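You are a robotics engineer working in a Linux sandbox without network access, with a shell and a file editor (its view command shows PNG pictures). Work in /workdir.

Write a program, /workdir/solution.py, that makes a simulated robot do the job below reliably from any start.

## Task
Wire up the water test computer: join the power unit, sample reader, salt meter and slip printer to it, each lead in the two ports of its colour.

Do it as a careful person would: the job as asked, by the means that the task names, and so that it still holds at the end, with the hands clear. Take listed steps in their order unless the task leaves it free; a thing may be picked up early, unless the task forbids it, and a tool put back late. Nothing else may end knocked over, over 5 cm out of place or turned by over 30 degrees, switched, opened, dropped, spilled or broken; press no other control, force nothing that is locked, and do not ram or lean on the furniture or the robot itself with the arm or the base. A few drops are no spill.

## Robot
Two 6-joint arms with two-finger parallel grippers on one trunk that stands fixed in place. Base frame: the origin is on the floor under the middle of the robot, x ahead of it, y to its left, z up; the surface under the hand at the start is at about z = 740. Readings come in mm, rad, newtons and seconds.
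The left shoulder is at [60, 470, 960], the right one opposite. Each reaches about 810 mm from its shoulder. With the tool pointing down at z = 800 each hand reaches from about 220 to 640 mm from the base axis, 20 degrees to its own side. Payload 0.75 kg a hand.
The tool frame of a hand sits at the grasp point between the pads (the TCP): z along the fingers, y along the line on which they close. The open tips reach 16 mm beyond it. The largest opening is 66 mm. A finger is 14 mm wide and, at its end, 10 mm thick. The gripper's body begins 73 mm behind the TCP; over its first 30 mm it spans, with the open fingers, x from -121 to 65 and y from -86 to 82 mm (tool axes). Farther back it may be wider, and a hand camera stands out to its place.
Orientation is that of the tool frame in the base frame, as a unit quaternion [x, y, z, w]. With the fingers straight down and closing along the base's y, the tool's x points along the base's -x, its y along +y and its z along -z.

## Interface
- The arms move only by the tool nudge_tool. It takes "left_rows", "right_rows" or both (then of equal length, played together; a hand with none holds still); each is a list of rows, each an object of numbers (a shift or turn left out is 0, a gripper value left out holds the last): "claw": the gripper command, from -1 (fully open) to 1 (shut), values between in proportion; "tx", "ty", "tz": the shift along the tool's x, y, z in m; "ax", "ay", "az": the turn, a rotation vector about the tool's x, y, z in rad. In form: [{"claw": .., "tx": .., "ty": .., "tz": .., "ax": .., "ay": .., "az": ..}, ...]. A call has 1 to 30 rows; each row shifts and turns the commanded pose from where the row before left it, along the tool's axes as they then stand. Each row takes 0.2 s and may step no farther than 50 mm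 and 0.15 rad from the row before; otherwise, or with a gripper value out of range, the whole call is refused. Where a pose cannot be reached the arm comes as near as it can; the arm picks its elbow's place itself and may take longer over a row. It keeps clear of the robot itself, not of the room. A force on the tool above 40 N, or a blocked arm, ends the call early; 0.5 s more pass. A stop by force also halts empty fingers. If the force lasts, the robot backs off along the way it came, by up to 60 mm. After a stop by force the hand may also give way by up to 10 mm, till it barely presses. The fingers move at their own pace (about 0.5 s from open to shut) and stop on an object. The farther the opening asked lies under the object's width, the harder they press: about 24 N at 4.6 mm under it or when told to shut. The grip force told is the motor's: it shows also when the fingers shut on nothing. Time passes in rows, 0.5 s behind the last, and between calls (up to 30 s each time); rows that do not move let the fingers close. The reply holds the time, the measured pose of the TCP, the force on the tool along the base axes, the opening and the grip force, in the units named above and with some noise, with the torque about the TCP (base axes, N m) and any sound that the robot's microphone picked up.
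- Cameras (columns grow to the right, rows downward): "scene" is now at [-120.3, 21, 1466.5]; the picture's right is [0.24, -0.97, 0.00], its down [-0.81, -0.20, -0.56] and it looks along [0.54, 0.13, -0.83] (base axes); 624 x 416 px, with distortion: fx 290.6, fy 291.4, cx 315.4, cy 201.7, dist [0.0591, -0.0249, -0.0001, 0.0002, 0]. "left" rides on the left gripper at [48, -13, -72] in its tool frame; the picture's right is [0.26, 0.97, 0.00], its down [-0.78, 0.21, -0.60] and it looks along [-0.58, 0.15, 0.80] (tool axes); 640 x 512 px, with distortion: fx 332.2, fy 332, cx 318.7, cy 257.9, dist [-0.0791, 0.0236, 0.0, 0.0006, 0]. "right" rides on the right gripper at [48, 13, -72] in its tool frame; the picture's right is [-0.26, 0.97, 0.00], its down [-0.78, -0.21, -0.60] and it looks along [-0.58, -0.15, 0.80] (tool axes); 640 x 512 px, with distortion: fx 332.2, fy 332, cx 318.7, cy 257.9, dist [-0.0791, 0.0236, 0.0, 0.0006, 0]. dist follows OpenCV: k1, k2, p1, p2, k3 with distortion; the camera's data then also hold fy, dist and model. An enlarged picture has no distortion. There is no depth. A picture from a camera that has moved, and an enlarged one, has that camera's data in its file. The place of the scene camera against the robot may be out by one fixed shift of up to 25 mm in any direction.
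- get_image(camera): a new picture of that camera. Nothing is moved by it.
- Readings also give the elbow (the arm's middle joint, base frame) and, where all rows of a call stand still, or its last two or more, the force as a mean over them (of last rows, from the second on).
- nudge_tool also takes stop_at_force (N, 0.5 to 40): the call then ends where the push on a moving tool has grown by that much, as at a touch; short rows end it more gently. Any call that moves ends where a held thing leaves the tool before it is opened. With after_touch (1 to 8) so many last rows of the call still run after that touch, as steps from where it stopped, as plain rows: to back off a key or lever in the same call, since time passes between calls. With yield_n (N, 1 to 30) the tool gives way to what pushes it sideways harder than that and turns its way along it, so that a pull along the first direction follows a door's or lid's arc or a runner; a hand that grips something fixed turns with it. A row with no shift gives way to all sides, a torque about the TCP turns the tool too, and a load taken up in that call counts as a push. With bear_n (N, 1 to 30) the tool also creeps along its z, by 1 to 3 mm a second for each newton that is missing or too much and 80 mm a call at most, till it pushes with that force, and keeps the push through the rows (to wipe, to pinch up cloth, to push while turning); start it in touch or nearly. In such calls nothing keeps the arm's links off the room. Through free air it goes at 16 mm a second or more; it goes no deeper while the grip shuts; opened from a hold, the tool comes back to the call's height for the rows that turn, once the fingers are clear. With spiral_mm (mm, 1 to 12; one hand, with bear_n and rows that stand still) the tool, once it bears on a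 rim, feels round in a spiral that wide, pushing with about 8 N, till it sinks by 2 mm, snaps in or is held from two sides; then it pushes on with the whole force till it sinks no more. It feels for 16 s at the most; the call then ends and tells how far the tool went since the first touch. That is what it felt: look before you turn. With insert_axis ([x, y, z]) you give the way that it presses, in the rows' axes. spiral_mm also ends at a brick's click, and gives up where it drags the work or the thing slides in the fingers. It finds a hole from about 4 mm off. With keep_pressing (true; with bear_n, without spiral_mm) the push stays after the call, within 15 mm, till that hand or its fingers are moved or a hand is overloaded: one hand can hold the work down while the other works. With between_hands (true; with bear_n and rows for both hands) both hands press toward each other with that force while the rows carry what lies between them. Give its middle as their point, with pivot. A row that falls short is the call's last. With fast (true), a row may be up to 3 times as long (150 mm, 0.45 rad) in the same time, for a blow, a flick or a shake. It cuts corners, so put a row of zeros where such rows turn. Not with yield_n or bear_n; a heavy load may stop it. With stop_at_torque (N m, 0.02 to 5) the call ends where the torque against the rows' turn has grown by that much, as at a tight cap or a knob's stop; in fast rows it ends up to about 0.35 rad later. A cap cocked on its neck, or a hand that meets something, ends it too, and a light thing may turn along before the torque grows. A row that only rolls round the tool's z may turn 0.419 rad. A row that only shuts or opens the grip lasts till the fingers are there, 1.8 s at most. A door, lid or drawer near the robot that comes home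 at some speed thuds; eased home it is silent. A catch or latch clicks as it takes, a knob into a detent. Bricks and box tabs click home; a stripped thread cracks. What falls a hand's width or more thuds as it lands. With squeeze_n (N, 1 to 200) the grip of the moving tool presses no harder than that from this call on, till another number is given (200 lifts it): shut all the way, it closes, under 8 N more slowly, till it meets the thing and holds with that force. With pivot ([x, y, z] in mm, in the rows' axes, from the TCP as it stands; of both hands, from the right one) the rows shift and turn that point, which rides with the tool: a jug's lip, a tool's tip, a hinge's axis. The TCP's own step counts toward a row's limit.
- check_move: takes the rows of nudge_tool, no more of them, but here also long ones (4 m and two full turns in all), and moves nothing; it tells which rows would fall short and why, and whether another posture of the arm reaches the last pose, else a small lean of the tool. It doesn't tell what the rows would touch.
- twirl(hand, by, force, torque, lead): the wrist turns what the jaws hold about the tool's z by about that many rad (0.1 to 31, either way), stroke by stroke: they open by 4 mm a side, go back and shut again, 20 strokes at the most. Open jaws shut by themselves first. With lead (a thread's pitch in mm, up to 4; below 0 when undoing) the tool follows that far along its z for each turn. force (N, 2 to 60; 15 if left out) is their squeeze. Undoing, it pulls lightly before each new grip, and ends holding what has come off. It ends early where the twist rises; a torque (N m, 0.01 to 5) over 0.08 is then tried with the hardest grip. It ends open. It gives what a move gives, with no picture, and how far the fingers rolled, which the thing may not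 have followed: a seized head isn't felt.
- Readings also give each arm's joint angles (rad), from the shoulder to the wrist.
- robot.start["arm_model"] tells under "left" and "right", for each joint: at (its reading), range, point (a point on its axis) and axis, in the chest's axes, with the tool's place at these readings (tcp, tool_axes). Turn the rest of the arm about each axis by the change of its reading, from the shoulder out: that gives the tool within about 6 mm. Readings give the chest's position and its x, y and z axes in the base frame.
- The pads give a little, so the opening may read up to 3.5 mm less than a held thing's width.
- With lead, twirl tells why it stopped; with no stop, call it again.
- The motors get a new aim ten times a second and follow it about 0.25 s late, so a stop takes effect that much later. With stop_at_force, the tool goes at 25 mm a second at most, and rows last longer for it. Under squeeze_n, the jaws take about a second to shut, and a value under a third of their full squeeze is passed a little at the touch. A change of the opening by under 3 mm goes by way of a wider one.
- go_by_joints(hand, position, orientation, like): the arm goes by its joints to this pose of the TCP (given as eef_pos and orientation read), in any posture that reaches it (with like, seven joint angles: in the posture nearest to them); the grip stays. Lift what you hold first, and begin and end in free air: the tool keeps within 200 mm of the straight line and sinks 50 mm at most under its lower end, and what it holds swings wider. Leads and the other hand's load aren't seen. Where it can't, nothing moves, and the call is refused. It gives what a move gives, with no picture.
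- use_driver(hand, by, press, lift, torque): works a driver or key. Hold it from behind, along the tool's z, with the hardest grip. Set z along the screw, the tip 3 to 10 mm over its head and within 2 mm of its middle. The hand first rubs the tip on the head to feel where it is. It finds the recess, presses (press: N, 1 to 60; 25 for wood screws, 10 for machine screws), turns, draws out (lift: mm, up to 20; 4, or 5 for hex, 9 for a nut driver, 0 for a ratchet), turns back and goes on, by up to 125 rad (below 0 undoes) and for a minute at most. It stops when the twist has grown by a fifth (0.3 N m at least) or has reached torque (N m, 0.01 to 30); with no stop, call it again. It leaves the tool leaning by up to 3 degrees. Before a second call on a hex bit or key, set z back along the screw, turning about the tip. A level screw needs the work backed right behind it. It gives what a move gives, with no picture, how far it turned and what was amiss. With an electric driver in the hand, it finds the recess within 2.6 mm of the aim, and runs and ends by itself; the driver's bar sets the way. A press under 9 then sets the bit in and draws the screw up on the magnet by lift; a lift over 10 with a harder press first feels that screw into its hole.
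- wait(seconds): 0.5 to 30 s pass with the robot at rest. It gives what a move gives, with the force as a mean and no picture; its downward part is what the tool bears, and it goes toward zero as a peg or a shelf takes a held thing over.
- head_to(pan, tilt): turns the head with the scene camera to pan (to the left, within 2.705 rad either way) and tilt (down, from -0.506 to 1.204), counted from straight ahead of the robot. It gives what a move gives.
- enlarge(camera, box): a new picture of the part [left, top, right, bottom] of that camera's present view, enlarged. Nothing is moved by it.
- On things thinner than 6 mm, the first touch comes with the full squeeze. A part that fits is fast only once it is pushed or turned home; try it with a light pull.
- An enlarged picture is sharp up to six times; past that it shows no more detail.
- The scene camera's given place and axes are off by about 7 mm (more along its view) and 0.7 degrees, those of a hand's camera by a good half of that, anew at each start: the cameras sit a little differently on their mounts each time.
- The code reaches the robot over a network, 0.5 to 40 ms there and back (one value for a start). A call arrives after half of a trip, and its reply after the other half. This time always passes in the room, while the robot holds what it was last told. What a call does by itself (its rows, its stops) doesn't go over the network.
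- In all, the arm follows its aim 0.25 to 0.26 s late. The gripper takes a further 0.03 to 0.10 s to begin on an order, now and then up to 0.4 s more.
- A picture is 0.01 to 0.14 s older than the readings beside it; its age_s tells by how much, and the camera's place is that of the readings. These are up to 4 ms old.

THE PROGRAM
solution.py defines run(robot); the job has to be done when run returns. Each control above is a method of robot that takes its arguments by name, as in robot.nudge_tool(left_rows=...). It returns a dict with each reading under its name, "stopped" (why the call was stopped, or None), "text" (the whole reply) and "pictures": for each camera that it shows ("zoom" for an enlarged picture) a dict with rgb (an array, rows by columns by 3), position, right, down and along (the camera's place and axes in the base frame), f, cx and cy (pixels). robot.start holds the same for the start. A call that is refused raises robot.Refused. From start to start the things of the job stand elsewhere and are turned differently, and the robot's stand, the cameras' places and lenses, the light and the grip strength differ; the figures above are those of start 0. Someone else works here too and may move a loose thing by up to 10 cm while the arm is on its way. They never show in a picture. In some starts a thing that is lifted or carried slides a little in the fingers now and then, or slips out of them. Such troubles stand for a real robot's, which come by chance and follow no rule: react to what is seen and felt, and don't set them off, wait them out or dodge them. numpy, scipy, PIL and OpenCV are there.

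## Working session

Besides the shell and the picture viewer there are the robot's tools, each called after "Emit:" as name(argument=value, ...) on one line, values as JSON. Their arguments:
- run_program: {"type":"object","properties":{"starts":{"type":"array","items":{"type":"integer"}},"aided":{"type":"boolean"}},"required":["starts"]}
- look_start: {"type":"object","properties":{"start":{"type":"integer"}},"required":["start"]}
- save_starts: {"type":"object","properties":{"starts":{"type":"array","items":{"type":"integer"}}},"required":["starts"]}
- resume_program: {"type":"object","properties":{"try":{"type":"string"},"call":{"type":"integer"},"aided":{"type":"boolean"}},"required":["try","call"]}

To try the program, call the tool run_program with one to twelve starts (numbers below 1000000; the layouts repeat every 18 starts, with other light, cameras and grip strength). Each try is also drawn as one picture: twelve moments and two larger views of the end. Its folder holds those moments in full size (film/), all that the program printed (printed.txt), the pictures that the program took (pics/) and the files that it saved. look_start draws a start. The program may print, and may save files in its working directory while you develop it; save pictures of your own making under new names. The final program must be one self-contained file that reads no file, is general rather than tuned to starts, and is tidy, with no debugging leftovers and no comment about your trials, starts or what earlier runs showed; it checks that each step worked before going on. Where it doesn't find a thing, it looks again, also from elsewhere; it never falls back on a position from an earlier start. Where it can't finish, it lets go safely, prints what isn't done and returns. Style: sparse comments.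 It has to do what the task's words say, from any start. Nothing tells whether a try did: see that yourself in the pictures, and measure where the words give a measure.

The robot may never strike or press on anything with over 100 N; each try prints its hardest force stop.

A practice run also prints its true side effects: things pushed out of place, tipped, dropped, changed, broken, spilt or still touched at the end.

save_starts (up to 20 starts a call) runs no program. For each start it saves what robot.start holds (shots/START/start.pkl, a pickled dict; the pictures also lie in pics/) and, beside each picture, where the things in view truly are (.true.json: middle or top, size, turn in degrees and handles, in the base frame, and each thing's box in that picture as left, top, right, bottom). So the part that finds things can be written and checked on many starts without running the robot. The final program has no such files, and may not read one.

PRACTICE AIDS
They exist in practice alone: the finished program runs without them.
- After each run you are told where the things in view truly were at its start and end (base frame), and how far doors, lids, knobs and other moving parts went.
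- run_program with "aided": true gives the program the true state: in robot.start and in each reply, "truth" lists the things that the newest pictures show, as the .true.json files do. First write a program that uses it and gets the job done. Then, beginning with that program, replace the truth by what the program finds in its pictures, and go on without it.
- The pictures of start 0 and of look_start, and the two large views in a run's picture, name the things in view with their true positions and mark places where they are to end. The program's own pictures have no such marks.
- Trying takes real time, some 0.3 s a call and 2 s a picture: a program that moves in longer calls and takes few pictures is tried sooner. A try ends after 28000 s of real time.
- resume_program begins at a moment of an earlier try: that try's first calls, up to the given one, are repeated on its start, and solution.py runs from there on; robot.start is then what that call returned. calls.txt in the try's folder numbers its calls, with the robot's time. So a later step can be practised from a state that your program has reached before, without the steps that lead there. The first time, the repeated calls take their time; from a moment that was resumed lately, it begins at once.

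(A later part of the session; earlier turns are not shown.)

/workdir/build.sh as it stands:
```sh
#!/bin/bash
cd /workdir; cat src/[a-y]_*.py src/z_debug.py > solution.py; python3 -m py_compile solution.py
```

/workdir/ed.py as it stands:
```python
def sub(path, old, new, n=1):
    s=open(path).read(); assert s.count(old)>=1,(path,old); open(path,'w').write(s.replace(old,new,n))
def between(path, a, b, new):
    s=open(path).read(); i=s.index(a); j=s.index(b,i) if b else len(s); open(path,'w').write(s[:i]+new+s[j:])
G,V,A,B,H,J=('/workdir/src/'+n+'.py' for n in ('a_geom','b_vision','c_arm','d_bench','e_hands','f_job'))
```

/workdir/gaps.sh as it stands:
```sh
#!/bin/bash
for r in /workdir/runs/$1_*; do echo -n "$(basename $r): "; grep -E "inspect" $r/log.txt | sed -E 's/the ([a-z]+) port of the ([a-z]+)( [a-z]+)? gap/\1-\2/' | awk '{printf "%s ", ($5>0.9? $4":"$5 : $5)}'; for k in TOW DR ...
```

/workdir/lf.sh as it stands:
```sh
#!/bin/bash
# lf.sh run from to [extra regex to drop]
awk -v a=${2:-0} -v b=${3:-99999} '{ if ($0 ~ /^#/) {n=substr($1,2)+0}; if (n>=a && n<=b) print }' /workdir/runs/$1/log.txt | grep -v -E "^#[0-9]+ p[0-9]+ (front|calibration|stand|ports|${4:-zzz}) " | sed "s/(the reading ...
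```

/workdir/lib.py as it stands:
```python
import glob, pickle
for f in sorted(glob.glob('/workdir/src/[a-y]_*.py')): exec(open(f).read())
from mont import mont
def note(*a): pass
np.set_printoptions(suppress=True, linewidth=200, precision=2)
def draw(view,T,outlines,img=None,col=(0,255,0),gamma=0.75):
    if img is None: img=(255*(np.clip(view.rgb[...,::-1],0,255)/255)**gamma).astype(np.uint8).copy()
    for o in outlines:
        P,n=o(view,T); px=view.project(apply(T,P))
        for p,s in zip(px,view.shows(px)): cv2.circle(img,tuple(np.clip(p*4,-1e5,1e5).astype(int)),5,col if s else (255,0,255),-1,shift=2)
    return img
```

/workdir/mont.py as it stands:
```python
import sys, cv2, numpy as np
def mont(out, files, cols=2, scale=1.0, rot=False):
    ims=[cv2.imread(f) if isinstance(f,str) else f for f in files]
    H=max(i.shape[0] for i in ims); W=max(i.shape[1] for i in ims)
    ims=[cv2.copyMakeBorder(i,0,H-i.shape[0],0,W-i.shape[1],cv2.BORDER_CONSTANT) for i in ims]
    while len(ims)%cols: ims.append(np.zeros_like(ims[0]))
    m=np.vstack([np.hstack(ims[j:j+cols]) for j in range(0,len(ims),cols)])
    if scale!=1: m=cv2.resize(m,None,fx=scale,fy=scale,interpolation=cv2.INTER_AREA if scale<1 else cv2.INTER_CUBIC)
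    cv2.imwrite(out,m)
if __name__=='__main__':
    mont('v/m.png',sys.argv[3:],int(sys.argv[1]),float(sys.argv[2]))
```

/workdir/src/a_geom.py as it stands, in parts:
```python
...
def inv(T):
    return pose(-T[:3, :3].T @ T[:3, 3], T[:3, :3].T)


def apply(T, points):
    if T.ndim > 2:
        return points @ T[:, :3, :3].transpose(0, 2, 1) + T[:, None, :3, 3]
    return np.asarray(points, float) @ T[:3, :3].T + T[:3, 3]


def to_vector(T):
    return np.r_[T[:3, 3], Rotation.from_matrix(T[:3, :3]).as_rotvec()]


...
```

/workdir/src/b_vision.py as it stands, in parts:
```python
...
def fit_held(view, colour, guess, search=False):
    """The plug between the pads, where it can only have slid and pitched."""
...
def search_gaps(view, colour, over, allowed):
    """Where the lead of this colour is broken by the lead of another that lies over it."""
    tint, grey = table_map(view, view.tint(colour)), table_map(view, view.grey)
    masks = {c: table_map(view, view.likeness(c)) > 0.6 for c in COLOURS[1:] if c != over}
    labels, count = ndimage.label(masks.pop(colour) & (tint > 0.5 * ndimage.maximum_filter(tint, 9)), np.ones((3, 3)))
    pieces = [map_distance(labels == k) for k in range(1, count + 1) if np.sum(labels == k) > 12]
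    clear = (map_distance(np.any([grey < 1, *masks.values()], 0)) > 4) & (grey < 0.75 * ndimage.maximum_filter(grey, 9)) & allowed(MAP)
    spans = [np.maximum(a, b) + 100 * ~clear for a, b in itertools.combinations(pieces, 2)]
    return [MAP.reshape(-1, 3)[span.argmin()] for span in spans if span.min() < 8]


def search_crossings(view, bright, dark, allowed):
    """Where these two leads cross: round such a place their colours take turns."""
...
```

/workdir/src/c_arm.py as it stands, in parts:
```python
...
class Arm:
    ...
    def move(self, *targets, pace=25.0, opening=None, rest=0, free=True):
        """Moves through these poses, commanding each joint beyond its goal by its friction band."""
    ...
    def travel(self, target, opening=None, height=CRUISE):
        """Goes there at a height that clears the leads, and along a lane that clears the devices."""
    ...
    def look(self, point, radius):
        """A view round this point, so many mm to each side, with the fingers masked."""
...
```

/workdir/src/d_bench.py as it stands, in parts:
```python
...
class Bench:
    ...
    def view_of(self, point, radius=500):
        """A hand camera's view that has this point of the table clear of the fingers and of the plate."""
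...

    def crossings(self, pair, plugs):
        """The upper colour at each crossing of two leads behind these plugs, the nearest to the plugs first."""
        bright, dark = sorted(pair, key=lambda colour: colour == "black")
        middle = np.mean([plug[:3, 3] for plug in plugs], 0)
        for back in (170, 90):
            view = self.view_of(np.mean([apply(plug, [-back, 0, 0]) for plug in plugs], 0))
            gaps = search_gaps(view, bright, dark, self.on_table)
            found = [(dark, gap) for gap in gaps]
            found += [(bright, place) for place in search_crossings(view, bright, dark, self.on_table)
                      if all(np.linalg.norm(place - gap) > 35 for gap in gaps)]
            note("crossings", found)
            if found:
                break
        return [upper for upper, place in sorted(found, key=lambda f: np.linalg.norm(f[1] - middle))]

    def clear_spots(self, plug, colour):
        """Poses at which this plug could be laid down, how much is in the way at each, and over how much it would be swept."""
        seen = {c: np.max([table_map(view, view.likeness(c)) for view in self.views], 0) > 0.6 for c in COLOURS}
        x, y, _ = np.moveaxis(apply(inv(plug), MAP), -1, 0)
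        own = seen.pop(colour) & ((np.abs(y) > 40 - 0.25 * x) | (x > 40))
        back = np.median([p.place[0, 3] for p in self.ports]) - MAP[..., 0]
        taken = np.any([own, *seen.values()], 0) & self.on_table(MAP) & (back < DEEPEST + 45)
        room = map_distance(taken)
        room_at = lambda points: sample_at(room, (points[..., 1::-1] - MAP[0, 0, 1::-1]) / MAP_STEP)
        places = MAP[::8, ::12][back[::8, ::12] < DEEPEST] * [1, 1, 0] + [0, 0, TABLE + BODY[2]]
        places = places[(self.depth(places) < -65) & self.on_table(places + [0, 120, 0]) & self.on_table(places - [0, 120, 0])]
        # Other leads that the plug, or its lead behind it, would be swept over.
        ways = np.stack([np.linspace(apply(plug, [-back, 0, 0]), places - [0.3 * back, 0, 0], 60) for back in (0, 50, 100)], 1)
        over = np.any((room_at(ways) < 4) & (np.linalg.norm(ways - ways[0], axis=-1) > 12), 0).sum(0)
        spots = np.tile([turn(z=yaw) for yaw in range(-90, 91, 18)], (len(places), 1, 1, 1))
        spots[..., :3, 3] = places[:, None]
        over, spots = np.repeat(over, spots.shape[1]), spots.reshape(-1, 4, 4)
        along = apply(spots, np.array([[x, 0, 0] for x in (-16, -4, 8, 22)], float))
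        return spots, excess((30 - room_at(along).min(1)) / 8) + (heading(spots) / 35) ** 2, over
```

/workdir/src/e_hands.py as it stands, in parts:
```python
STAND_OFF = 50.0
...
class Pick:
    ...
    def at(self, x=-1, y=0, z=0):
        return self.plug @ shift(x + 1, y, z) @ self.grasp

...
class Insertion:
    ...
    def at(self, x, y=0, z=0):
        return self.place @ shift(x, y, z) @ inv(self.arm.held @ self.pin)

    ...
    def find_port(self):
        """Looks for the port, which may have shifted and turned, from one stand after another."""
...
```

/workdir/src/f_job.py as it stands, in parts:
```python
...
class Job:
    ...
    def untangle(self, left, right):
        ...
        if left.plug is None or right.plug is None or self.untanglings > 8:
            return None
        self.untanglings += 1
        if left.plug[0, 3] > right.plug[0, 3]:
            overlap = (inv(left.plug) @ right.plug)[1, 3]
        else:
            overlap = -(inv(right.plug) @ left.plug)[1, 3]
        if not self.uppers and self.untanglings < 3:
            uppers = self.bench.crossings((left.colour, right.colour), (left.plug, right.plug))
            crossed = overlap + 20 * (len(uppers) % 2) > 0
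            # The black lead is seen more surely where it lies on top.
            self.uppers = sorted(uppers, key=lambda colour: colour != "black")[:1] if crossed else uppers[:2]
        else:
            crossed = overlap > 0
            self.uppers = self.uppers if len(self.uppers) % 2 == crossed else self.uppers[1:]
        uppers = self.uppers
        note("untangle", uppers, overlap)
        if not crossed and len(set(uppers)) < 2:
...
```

```bash
cd /workdir && python3 - <<'E'
from ed import *
sub(V,'if np.sum(labels == k) > 12]','if np.sum(labels == k) > 45]')
between(B,'    def crossings(','    def clear_spots(','''    def crossings(self, pair, plugs, plausible):
        """The upper colour at each crossing of two leads behind these plugs, the nearest to the plugs first."""
        bright, dark = sorted(pair, key=lambda colour: colour == "black")
        middle, best = np.mean([plug[:3, 3] for plug in plugs], 0), []
        for back in (170, 90):
            view = self.view_of(np.mean([apply(plug, [-back, 0, 0]) for plug in plugs], 0))
            gaps = search_gaps(view, bright, dark, self.on_table)
            found = [(dark, gap) for gap in gaps]
            found += [(bright, place) for place in search_crossings(view, bright, dark, self.on_table)
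                      if all(np.linalg.norm(place - gap) > 35 for gap in gaps)]
            note("crossings", found)
            if found and plausible(len(found)):
                best = found
                break
            best = best or found
        return [upper for upper, place in sorted(best, key=lambda f: np.linalg.norm(f[1] - middle))]

''')
sub(J,'''            uppers = self.bench.crossings((left.colour, right.colour), (left.plug, right.plug))
''','''            plausible = lambda count: overlap > -20 if count % 2 else overlap <= 0
            uppers = self.bench.crossings((left.colour, right.colour), (left.plug, right.plug), plausible)
''')
E
n=$(grep -n "did not snap" runs/030_start117/log.txt | cut -d: -f1); head -$n runs/030_start117/log.txt | tac | sed '/ plan /q' | tac | grep -v -E " (miss|loose|plug|plug2|enter) " | sed -E 's/the //g' | cut -c1-125 | head -34;  grep -B5 "sits badly" runs/030_start35/log.txt | cut -c1-120
```

```text
#239 p45 plan yellow port of computer <360 92 747 y3> right tilt 44.00 cost 24.77 spot None 
#247 p47 grip -1.00 0 16.90
#249 p48 held [6.1 -0.2 -3.6 0.0 13.0 0.2] 0.71 55
#250 p49 port [-1.0 -9.9 0.7 1.4 -0.0 2.1] 0.83 155
#250 p49 port [-0.1 -9.9 0.5 -0.3 0.5 -10.9] 0.74 158
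#250 p49 port [-1.5 -9.9 0.8 1.5 0.2 3.8] 0.84 154
#252 p50 port [-0.7 -11.1 1.1 1.3 0.5 1.3] 0.80 89
#252 p50 port [-0.7 -11.2 1.2 0.9 -0.1 -11.1] 0.74 89
#252 p50 port [-1.9 -10.7 1.0 1.6 -0.2 6.8] 0.78 90
#254 p51 port [1.4 -11.0 3.1 1.9 -0.2 0.2] 0.64 89
#254 p51 port [2.6 -11.1 3.1 2.7 -1.3 -12.5] 0.63 90
#254 p51 port [-0.1 -11.2 2.9 1.3 0.2 8.5] 0.62 89
#254 p51 front edge -3.43
#256 p52 held [-1.7 0.1 0.1 -0.0 0.9 0.2] 0.72 57 1.75
#256 p52 near [0.7 0.9 2.4 0.1 0.0 0.0] 0.40 47 tip [-25.6 -1.9 -5.6 -0.5 0.9 0.2]
#256 p52 wide [4.7 0.5 2.7 0.2 0.0 0.0] 0.42 49
#258 p53 held [0.1 -0.1 0.0 0.2 -0.1 0.1] 0.89 58 0.15
#258 p53 near [0.2 2.4 2.8 -0.0 0.0 0.0] 0.43 23 tip [-6.9 0.1 -0.1 0.4 -0.0 0.2]
#258 p53 wide [-1.2 2.9 2.7 -0.0 -0.0 -0.0] 0.00 24
#260 p54 held [-0.0 -0.1 0.0 0.1 -0.1 0.0] 0.88 58 0.11
#260 p54 near [2.1 2.1 2.5 0.0 0.0 -0.0] 0.64 23 tip [-3.4 -0.2 -1.2 0.2 -0.2 -0.2]
#260 p54 wide [-0.1 2.3 2.3 -0.0 0.0 -0.0] 0.00 22
#263 p55 held [-1.5 -0.3 0.0 0.1 -0.3 0.1] 0.82 58 1.50
#263 p55 near [0.7 1.1 -0.0 0.0 -0.0 -0.0] 0.71 32 tip [4.5 -2.6 0.1 0.2 -0.1 0.0]
#264 p55 seat [4.8 -1.0 -2.2] [-16.7 -15.6 7.2] False
#265 p55 seat [4.8 0.5 -3.9] [-16.4 -15.6 7.1] False
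#265 p55 BACK OUT
#268 p56 held [0.8 0.3 -0.1 0.2 1.1 0.1] 0.51 59 0.99
#268 p56 near [-0.1 -1.6 -3.3 0.0 -0.0 -0.0] 0.00 22 tip [-22.9 0.1 3.4 -0.1 -0.1 0.0]
#268 p56 wide [-2.3 -11.5 12.7 0.0 -0.0 0.0] 0.00 92
#270 p57 held [-0.2 0.4 -0.0 0.0 0.2 -0.1] 0.73 59 0.39
#270 p57 near [-0.3 -2.1 -1.2 0.0 -0.0 -0.0] 0.00 24 tip [-9.3 1.8 2.3 -0.0 0.3 -0.1]
#270 p57 wide [6.5 -1.6 -1.6 0.0 -0.0 -0.0] 0.00 23
#272 p58 held [-0.8 -0.0 0.0 0.1 0.1 0.1] 0.86 58 0.80
#106 p17 miss [1.3 1.3 0.4]
#107 p17 grip -5.00 0 17.00
#109 p18 held [-1.7 -0.1 0.3 0.2 -3.3 0.1] 0.98 62
#110 p19 port [-0.1 -0.2 -1.5 0.4 -2.5 0.4] 0.96 123
#110 p19 front edge 13.84
Trouble: the blue plug sits badly in the fingers.
```

```bash
cd /workdir && python3 mont.py 4 0.6 runs/030_start117/dbg/0{48,49,52,55}.jpg; grep -E "plan" runs/030_start117/log.txt | sed 's/the //g; s/ port of / /; s/ tilt / t/; s/\.00//g' | cut -c1-105;  ./lf.sh 030_start35 96 110 "loose|miss" | cut -c1-120
```

```text
#29 p2 plan red computer <463 -143 747 y6> right t14 cost 9.84 spot <376 -96 747 y0> wish
#46 p4 plan red salt meter <482 -298 747 y3> right t20 cost 0.45 spot None 
#79 p12 plan blue computer <492 380 747 y12> left t14 cost 8.67 spot <388 282 747 y18> wish
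#96 p14 plan blue sample reader <462 536 747 y24> left t14 cost 0.34 spot None 
#148 p25 plan yellow computer <528 82 747 y-9> left t14 cost 13.66 spot <376 102 747 y0> wish
#167 p27 plan black computer <467 112 747 y26> left t20 cost 0.02 spot None 
#203 p35 plan black power unit <437 263 747 y18> left t20 cost 0.02 spot None 
#239 p45 plan yellow computer <360 92 747 y3> right t44 cost 24.77 spot None 
#315 p63 plan yellow computer <487 14 747 y-21> left t20 cost 21.46 spot <472 30 747 y0> 
#332 p65 plan yellow computer <458 18 747 y-15> right t44 cost 15.42 spot None 
#367 p74 plan yellow slip printer <506 -75 747 y-3> right t20 cost 0.02 spot None 
#400 p82 plan blue computer <384 269 747 y-30> left t14 cost 10.21 spot <400 318 747 y18> 
#418 p84 plan blue computer <395 303 747 y-9> left t14 cost 15.19 spot <400 336 747 y18> 
#436 p86 plan blue computer <399 313 747 y-6> left t26 cost 15.73 spot None 
#473 p94 plan red computer <372 -78 747 y29> right t14 cost 7.14 spot <412 -24 747 y0> 
#491 p96 plan red computer <408 -23 747 y18> right t14 cost 11.53 spot <376 -24 747 y0> 
#509 p98 plan red computer <371 -25 747 y26> right t14 cost 16.82 spot <376 12 747 y18> 
#526 p100 plan red computer <370 11 747 y39> left t20 cost 4.27 spot None 
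#100 p15 plan blue port of sample reader <383 522 747 y12> left tilt 14.00 cost 0.98 spot None 
#102 p16 plug blue 0.90 0.93 [5.9 4.3 -6.7 1.3 -0.3 -2.1]
#104 p17 plug2 [0.0 0.0 0.0 0.3 -1.0 0.0] 0.98 clutter (5, 5, 5, 1, 0, 0, 0, 0, 0, 0, 0, 0, 0, 0)
#107 p17 grip -5.00 0 17.00
#109 p18 held [-1.7 -0.1 0.3 0.2 -3.3 0.1] 0.98 62
#110 p19 port [-0.1 -0.2 -1.5 0.4 -2.5 0.4] 0.96 123
Trouble: blue plug sits badly in fingers.
```

View /workdir/v/m.png

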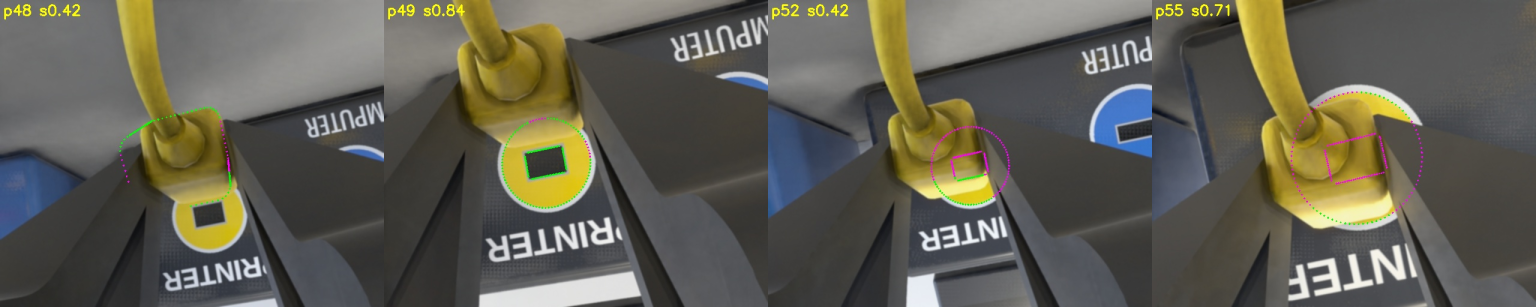

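```bash
cd /workdir && python3 - <<'E'
from ed import *
between(H,'''    def approach(self, height):''','''        self.place = self.find_port()''','''    def find_held(self):
        """Finds how the plug sits in the fingers, from lower down if it merges with the disc behind it."""
        arm, found = self.arm, [(0.45, self.arm.held)]
        for lower in (False, True):
            if lower:
                arm.move(self.at(-STAND_OFF, 0, -17))
            plug = arm.tool @ arm.held
            fit = fit_held(arm.look(plug[:3, 3], 36), self.colour, plug, search=True)
            note("held", to_vector(inv(plug) @ fit.pose), fit.support, fit.count)
            found.append((fit.support, inv(arm.tool) @ fit.pose))
            if fit.support > 0.78:
                break
        return max(found, key=lambda f: f[0])[1]

    def approach(self, height):
        """Goes to the stand-off, and checks there that the plug can go in as it is held."""
        arm, port = self.arm, self.port
        arm.travel(self.at(-STAND_OFF, 0, -5), height=height)
        arm.held = self.find_held()
''')
E
./build.sh; python3 t25.py 15 | cut -c1-200
```

```text
15 redLw(226,-192,-18°r20) redR bluRw(221,186,0°l14) bluL yelRw(130,-282,-18°r14) yelLw(94,-156,-36°l26) blaLw(86,150,18°l14) blaRr(74,-102,0°r26) blaR blaL yelL yelR bluR redL
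```

Emit:
run_program(starts=[159,72,111,74,133,135])

```text
start 159: the program ran to its end; ended at 610 s after 462 calls; force stops 2, the hardest at 40 N; side effects: none; picture: runs/031_start159/film.png
truly, at the start (base frame, mm): blue lead middle [248.0, 426.0, 742.0]; blue plug middle [376.0, 490.0, 747.0], turned -96.0 degrees; blue plug middle [359.0, 337.0, 747.0], turned -96.0 degrees; black lead middle [336.0, 28.0, 743.0]; black plug middle [414.0, 151.0, 747.0], turned -66.0 degrees; black plug middle [475.0, 10.0, 747.0], turned -67.0 degrees; yellow lead middle [285.0, 17.0, 744.0]; yellow plug middle [422.0, 68.0, 747.0], turned -100.0 degrees; yellow plug middle [390.0, -77.0, 747.0], turned -99.0 degrees; red lead middle [332.0, -165.0, 743.0]; red plug middle [468.0, -116.0, 747.0], turned -102.0 degrees; red plug middle [436.0, -266.0, 747.0], turned -102.0 degrees; salt meter middle [605.0, -122.0, 780.0], turned -90.0 degrees; test computer middle [597.0, 96.0, 877.0], turned -90.0 degrees
truly, at the end (base frame, mm): blue lead middle [404.0, 204.0, 757.0]; blue plug middle [510.0, 332.0, 780.0], turned -92.0 degrees; blue plug middle [506.0, 66.0, 780.0], turned -92.0 degrees; black lead middle [401.0, 329.0, 758.0]; black plug middle [498.0, 474.0, 780.0], turned -87.0 degrees; black plug middle [507.0, 190.0, 780.0], turned -92.0 degrees; yellow lead middle [403.0, -127.0, 757.0]; yellow plug middle [508.0, 3.0, 780.0], turned -90.0 degrees; yellow plug middle [510.0, -268.0, 780.0], turned -96.0 degrees; red lead middle [403.0, -1.0, 758.0]; red plug middle [509.0, 127.0, 780.0], turned -90.0 degrees; red plug middle [517.0, -122.0, 780.0], turned -90.0 degrees; power unit middle [588.0, 478.0, 783.0], turned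 -87.0 degrees; sample reader middle [600.0, 328.0, 791.0], turned -93.0 degrees; reagent tablet box middle [350.0, 790.0, 748.0], turned 7.0 degrees; slip printer middle [598.0, -277.0, 805.0], turned -96.0 degrees
All four leads are plugged in.

start 72: the program ran to its end; ended at 827 s after 603 calls; force stops 6, the hardest at 40 N; side effects: none; picture: runs/031_start72/film.png
truly, at the start (base frame, mm): blue lead middle [258.0, 400.0, 743.0]; blue plug middle [399.0, 420.0, 747.0], turned -115.0 degrees; blue plug middle [335.0, 280.0, 747.0], turned -115.0 degrees; black lead middle [325.0, 88.0, 743.0]; black plug middle [395.0, 211.0, 747.0], turned -60.0 degrees; black plug middle [469.0, 77.0, 747.0], turned -66.0 degrees; yellow lead middle [286.0, 43.0, 744.0]; yellow plug middle [386.0, 149.0, 747.0], turned -75.0 degrees; yellow plug middle [424.0, -1.0, 747.0], turned -76.0 degrees; red lead middle [306.0, -227.0, 743.0]; red plug middle [431.0, -154.0, 747.0], turned -92.0 degrees; red plug middle [426.0, -308.0, 747.0], turned -92.0 degrees; salt meter middle [605.0, -172.0, 780.0], turned -90.0 degrees
truly, at the end (base frame, mm): blue lead middle [399.0, 155.0, 757.0]; blue plug middle [488.0, 295.0, 780.0], turned -90.0 degrees; blue plug middle [514.0, 19.0, 780.0], turned -91.0 degrees; black lead middle [403.0, 285.0, 759.0]; black plug middle [486.0, 443.0, 780.0], turned -83.0 degrees; black plug middle [515.0, 143.0, 780.0], turned -91.0 degrees; yellow lead middle [410.0, -182.0, 760.0]; yellow plug middle [516.0, -43.0, 780.0], turned -90.0 degrees; yellow plug middle [512.0, -321.0, 780.0], turned -87.0 degrees; red lead middle [329.0, -171.0, 750.0]; red plug middle [338.0, -69.0, 747.0], turned -69.0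 degrees; red plug middle [517.0, -172.0, 780.0], turned -90.0 degrees; power unit middle [575.0, 454.0, 783.0], turned -83.0 degrees; reagent tablet box middle [350.0, 740.0, 748.0], turned 7.0 degrees; sample reader middle [578.0, 295.0, 791.0], turned -90.0 degrees; slip printer middle [601.0, -317.0, 805.0], turned -87.0 degrees
Not done: no plug is surely home in the red port of the computer.

start 111: the program ran to its end; ended at 603 s after 453 calls; force stops 0; side effects: none; picture: runs/031_start111/film.png
truly, at the start (base frame, mm): blue lead middle [266.0, 227.0, 743.0]; blue plug middle [381.0, 331.0, 747.0], turned -68.0 degrees; blue plug middle [385.0, 180.0, 747.0], turned -74.0 degrees; black lead middle [346.0, 78.0, 743.0]; black plug middle [473.0, 142.0, 747.0], turned -95.0 degrees; black plug middle [457.0, -11.0, 747.0], turned -96.0 degrees; yellow lead middle [287.0, -94.0, 743.0]; yellow plug middle [378.0, 18.0, 748.0], turned -71.0 degrees; yellow plug middle [427.0, -128.0, 747.0], turned -71.0 degrees; red lead middle [316.0, -420.0, 743.0]; red plug middle [398.0, -300.0, 747.0], turned -67.0 degrees; red plug middle [459.0, -442.0, 747.0], turned -67.0 degrees; sample reader middle [592.0, 191.0, 791.0], turned -90.0 degrees; test computer middle [581.0, -49.0, 877.0], turned -92.0 degrees; power unit middle [604.0, 331.0, 783.0], turned -87.0 degrees
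truly, at the end (base frame, mm): blue lead middle [392.0, 62.0, 757.0]; blue plug middle [502.0, 192.0, 780.0], turned -90.0 degrees; blue plug middle [490.0, -77.0, 780.0], turned -92.0 degrees; black lead middle [401.0, 189.0, 758.0]; black plug middle [513.0, 327.0, 780.0], turned -87.0 degrees; black plug middle [494.0, 47.0, 780.0], turned -92.0 degrees; yellow lead middle [397.0, -280.0, 757.0]; yellow plug middle [489.0, -139.0, 780.0], turned -91.0 degrees; yellow plug middle [511.0, -421.0, 780.0], turned -93.0 degrees; red lead middle [398.0, -146.0, 758.0]; red plug middle [494.0, -15.0, 780.0], turned -92.0 degrees; red plug middle [517.0, -272.0, 780.0], turned -90.0 degrees; reagent tablet box middle [350.0, 640.0, 748.0], turned 7.0 degrees; slip printer middle [599.0, -426.0, 805.0], turned -93.0 degrees; white mailer right inner wall middle [369.0, 757.0, 741.0], turned to 0.0 degrees (shut 90.0, open 0.0); white mailer right wall top middle [369.0, 789.0, 741.0], turned to 0.0 degrees (shut 90.0, open 0.0)
truly, parts that move: white mailer right inner wall turns from 90 (shut) to 0 (open) degrees: 0 at the start, 0 to 0 on the way, 0 at the end; white mailer right wall top turns from 90 (shut) to 0 (open) degrees: 0 at the start, 0 to 0 on the way, 0 at the end
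Trouble: the black plug sits badly in the fingers.
All four leads are plugged in.

start 74: the program ran to its end; ended at 626 s after 477 calls; force stops 3, the hardest at 40 N; side effects: none; picture: runs/031_start74/film.png
truly, at the start (base frame, mm): blue lead middle [210.0, 312.0, 743.0]; blue plug middle [324.0, 399.0, 747.0], turned -85.0 degrees; blue plug middle [336.0, 246.0, 747.0], turned -85.0 degrees; black lead middle [239.0, 22.0, 744.0]; black plug middle [367.0, 87.0, 747.0], turned -96.0 degrees; black plug middle [351.0, -66.0, 747.0], turned -95.0 degrees; yellow lead middle [255.0, -72.0, 743.0]; yellow plug middle [388.0, -16.0, 747.0], turned -99.0 degrees; yellow plug middle [363.0, -168.0, 747.0], turned -99.0 degrees; red lead middle [249.0, -307.0, 743.0]; red plug middle [370.0, -227.0, 747.0], turned -89.0 degrees; red plug middle [373.0, -381.0, 747.0], turned -89.0 degrees; salt meter middle [528.0, -221.0, 780.0], turned -93.0 degrees; test computer middle [552.0, 9.0, 877.0], turned -90.0 degrees; sample reader middle [543.0, 245.0, 791.0], turned -87.0 degrees; slip printer middle [536.0, -376.0, 805.0], turned -95.0 degrees
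truly, at the end (base frame, mm): blue lead middle [352.0, 108.0, 756.0]; blue plug middle [453.0, 240.0, 780.0], turned -87.0 degrees; blue plug middle [461.0, -23.0, 780.0], turned -90.0 degrees; black lead middle [355.0, 244.0, 758.0]; black plug middle [445.0, 403.0, 780.0], turned -81.0 degrees; black plug middle [461.0, 102.0, 780.0], turned -91.0 degrees; yellow lead middle [352.0, -220.0, 760.0]; yellow plug middle [464.0, -85.0, 780.0], turned -89.0 degrees; yellow plug middle [448.0, -367.0, 780.0], turned -96.0 degrees; red lead middle [343.0, -87.0, 757.0]; red plug middle [463.0, 39.0, 780.0], turned -89.0 degrees; red plug middle [440.0, -217.0, 780.0], turned -93.0 degrees; reagent tablet box middle [300.0, 690.0, 748.0], turned 7.0 degrees; power unit middle [534.0, 417.0, 783.0], turned -81.0 degrees; slip printer middle [536.0, -376.0, 805.0], turned -95.0 degrees; sample reader middle [543.0, 245.0, 791.0], turned -87.0 degrees
truly, parts that move: white mailer right inner wall turns from 90 (shut) to 0 (open) degrees: 0 at the start, 0 to 0 on the way, 0 at the end
All four leads are plugged in.

start 133: the program ran to its end; ended at 1792 s after 1364 calls; force stops 10, the hardest at 47 N; side effects: none; picture: runs/031_start133/film.png
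truly, at the start (base frame, mm): blue lead middle [254.0, 195.0, 743.0]; blue plug middle [367.0, 282.0, 747.0], turned -85.0 degrees; blue plug middle [380.0, 129.0, 747.0], turned -85.0 degrees; black lead middle [173.0, 86.0, 744.0]; black plug middle [294.0, 154.0, 748.0], turned -96.0 degrees; black plug middle [291.0, -2.0, 747.0], turned -97.0 degrees; yellow lead middle [220.0, 39.0, 743.0]; yellow plug middle [364.0, 28.0, 747.0], turned -126.0 degrees; yellow plug middle [272.0, -95.0, 747.0], turned -127.0 degrees; red lead middle [118.0, -272.0, 739.0]; red plug middle [249.0, -212.0, 747.0], turned -97.0 degrees; red plug middle [230.0, -364.0, 747.0], turned -97.0 degrees; test computer middle [505.0, 0.0, 877.0], turned -90.0 degrees; salt meter middle [490.0, -231.0, 780.0], turned -95.0 degrees; sample reader middle [492.0, 248.0, 791.0], turned -87.0 degrees; slip printer middle [496.0, -382.0, 805.0], turned -93.0 degrees
truly, at the end (base frame, mm): blue lead middle [305.0, 100.0, 753.0]; blue plug middle [401.0, 242.0, 777.0], turned -86.0 degrees; blue plug middle [415.0, -31.0, 779.0], turned -90.0 degrees; black lead middle [314.0, 245.0, 758.0]; black plug middle [403.0, 399.0, 780.0], turned -90.0 degrees; black plug middle [415.0, 93.0, 780.0], turned -91.0 degrees; yellow lead middle [310.0, -230.0, 756.0]; yellow plug middle [417.0, -93.0, 780.0], turned -90.0 degrees; yellow plug middle [408.0, -377.0, 779.0], turned -93.0 degrees; red lead middle [287.0, -93.0, 755.0]; red plug middle [417.0, 31.0, 780.0], turned -90.0 degrees; red plug middle [372.0, -225.0, 780.0], turned -91.0 degrees; slip printer middle [496.0, -382.0, 805.0], turned -93.0 degrees; power unit middle [493.0, 399.0, 783.0], turned -90.0 degrees; reagent tablet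 box middle [250.0, 690.0, 748.0], turned 7.0 degrees; salt meter middle [460.0, -227.0, 780.0], turned -91.0 degrees
ssed its limit at 40 N (the readings are from after the stop); the commanded pose is now the measured one.
Trouble: the left arm was stopped: stopped in row 2 (left hand): the force on the tool passed its limit at 46 N (the readings are from after the stop); the commanded pose is now the measured one.
Trouble: the left arm was stopped: stopped in row 3 (left hand): the force on the tool passed its limit at 40 N (the readings are from after the stop); the commanded pose is now the measured one.
Trouble: the left arm was stopped: stopped in row 3 (left hand): the force on the tool passed its limit at 40 N (the readings are from after the stop); the commanded pose is now the measured one.
Trouble: the plug did not snap into the blue port of the computer.
Trouble: the plug did not snap into the red port of the computer.
Not done: no plug is surely home in the blue port of the sample reader.

start 135: the program ran to its end; ended at 999 s after 748 calls; force stops 18, the hardest at 40 N; side effects: none; picture: runs/031_start135/film.png
truly, at the start (base frame, mm): blue lead middle [328.0, 405.0, 743.0]; blue plug middle [430.0, 505.0, 747.0], turned -78.0 degrees; blue plug middle [461.0, 354.0, 747.0], turned -78.0 degrees; black lead middle [356.0, 121.0, 744.0]; black plug middle [422.0, 249.0, 747.0], turned -60.0 degrees; black plug middle [498.0, 116.0, 747.0], turned -61.0 degrees; yellow lead middle [373.0, 4.0, 744.0]; yellow plug middle [502.0, 67.0, 748.0], turned -97.0 degrees; yellow plug middle [486.0, -86.0, 747.0], turned -96.0 degrees; red lead middle [334.0, -246.0, 743.0]; red plug middle [444.0, -152.0, 747.0], turned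 -82.0 degrees; red plug middle [466.0, -305.0, 747.0], turned -82.0 degrees; salt meter middle [626.0, -123.0, 780.0], turned -89.0 degrees; test computer middle [637.0, 102.0, 877.0], turned -84.0 degrees; sample reader middle [635.0, 341.0, 791.0], turned -87.0 degrees; slip printer middle [634.0, -275.0, 805.0], turned -88.0 degrees
truly, at the end (base frame, mm): blue lead middle [446.0, 195.0, 757.0]; blue plug middle [544.0, 337.0, 780.0], turned -87.0 degrees; blue plug middle [550.0, 62.0, 780.0], turned -84.0 degrees; black lead middle [458.0, 338.0, 759.0]; black plug middle [565.0, 490.0, 780.0], turned -90.0 degrees; black plug middle [538.0, 186.0, 780.0], turned -85.0 degrees; yellow lead middle [447.0, -139.0, 760.0]; yellow plug middle [558.0, 0.0, 780.0], turned -84.0 degrees; yellow plug middle [545.0, -278.0, 780.0], turned -88.0 degrees; red lead middle [433.0, -7.0, 757.0]; red plug middle [547.0, 124.0, 780.0], turned -84.0 degrees; red plug middle [538.0, -125.0, 780.0], turned -88.0 degrees; reagent tablet box middle [400.0, 790.0, 748.0], turned 7.0 degrees; power unit middle [656.0, 491.0, 783.0], turned -90.0 degrees; sample reader middle [635.0, 341.0, 791.0], turned -87.0 degrees; slip printer middle [634.0, -275.0, 805.0], turned -88.0 degrees
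truly, parts that move: white mailer right inner wall turns from 90 (shut) to 0 (open) degrees: 0 at the start, 0 to 0 on the way, 0 at the end
Trouble: the plug did not snap into the yellow port of the computer.
Trouble: the yellow plug sits badly in the fingers.
Trouble: the left arm fell short.
Not done: no plug is surely home in the yellow port of the computer.
```

```bash
cd /workdir; ./gaps.sh 031 | cut -c1-330; cat > pl.sh <<'E'
#!/bin/bash
awk -v a=${2:-0} -v b=${3:-99999} '{ if ($0 ~ /^#/) {n=substr($1,2)+0}; if (n>=a && n<=b) print }' /workdir/runs/$1/log.txt | grep -E "plan|untangle|crossings|Trouble|pop|thud|CAME|MOVED|TOW|TOPPLE|EXCEP" | sed 's/the //g; s/ port of / /; s/ tilt / t/; s/\.00//g; s/ 747 / /g; s/ spot None//; s/ cost / c/; s/stopped in row.*limit at/STOP/; s/(readings.*//' | cut -c1-120
E
chmod +x pl.sh; ./pl.sh 031_start72; python3 sq.py 031_start72 300 700
```

```text
031_start111: 0.60 0.20 0.60 0.40 0.40 0.40 0.40 0.70 | TOW 1 | DRAW 5 
031_start133: 0.50 0.30 blue-sample:1.00 blue-sample:1.10 blue-sample:1.80 blue-sample:2.17 blue-sample:2.75 0.50 blue-computer:1.10 blue-computer:1.30 0.90 yellow-computer:1.18 yellow-computer:1.30 0.30 0.50 0.60 0.50 0.30 blue-sample:2.40 blue-sample:2.98 blue-sample:2.61 blue-sample:3.17 blue-sample:2.30 0.50 0.90 0.30 0.50 0
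031_start135: yellow-computer:1.50 yellow-computer:1.90 yellow-computer:1.50 yellow-computer:2.00 yellow-computer:1.54 blue-computer:1.10 blue-computer:1.20 0.80 0.30 0.30 0.20 0.20 0.70 0.30 yellow-computer:1.50 yellow-computer:1.80 yellow-computer:1.50 yellow-computer:1.90 0.80 0.30 0.30 0.12 0.20 0.60 0.33 yellow-computer:1.5
031_start159: 0.71 0.50 0.70 0.50 0.10 0.70 0.60 0.30 | TOW 1 | DRAW 6 
031_start72: 0.40 0.30 0.10 0.00 0.40 0.40 0.20 | DRAW 4 
031_start74: 0.70 0.40 0.70 0.20 0.10 0.50 0.30 0.20 | DRAW 1 | BACK OUT 1 
#29 p2 plan red computer <458 -163 y-3> right t14 c6.97 spot <364 -78 y0> wish
#46 p4 plan red salt meter <452 -317 y-9> right t20 c0.02 
#78 p12 plan blue computer <366 273 y-24> left t0 c10.37 spot <340 246 y-18> wish
#95 p14 plan blue sample reader <432 413 y-24> left t14 c0.42 
#130 p23 crossings ((yellow, [282.2 104.2 743.0]))
#130 p23 untangle (yellow) 101.20
#131 p23 plan yellow slip printer <452 -9 y12> right t14 c6.72 spot <472 -114 y0> wish
#147 p25 untangle (yellow) 99.69
#148 p25 plan yellow computer <416 140 y26> left t14 c8.87 spot <400 84 y18> 
#164 p27 untangle (yellow) 55.78
#165 p27 plan yellow computer <395 83 y12> right t44 c2.80 
#201 p35 plan yellow slip printer <469 -115 y15> right t20 c0.02 
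#233 p43 plan black computer <499 68 y23> left t20 c0.02 
#267 p52 plan black power unit <424 208 y0> left t14 c0.34 
#299 p60 plan blue computer <340 244 y-27> left t0 c11.59 spot <376 174 y0> 
#317 p62 plan blue computer <375 172 y-18> left t26 c11.40 
#357 p70 plan red computer <367 -73 y33> right t14 c6.51 spot <364 -78 y0> 
#374 p72 plan red computer <367 -77 y23> right t14 c11.42 spot <364 -78 y0> 
#391 p74 plan red computer <368 -74 y23> right t14 c16.43 spot <364 -78 y0> 
#408 p76 plan red computer <369 -78 y21> right t14 c21.43 spot <364 -78 y0> 
#425 p78 plan red computer <365 -79 y21> right t14 c26.41 spot <364 -78 y0> 
#442 p80 plan red computer <367 -76 y21> right t0 c32.18 spot <364 -78 y0> 
#459 p82 plan red computer <364 -78 y21> right t14 c36.40 spot <364 -78 y0> 
#476 p84 plan red computer <368 -77 y21> right t26 c42.70 spot <364 -78 y0> 
#493 p86 plan red computer <372 -71 y21> right t26 c47.04 spot <364 -78 y0> 
#510 p88 plan red computer <371 -74 y21> right t26 c52.09 spot <364 -78 y0> 
#527 p90 plan red computer <370 -74 y21> right t20 c56.58 spot <364 -78 y0> 
#544 p92 plan red computer <366 -76 y21> right t-15 c64.70 spot <364 -78 y0> 
#561 p94 plan red computer <364 -75 y21> right t-15 c69.69 spot <364 -78 y0> 
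```

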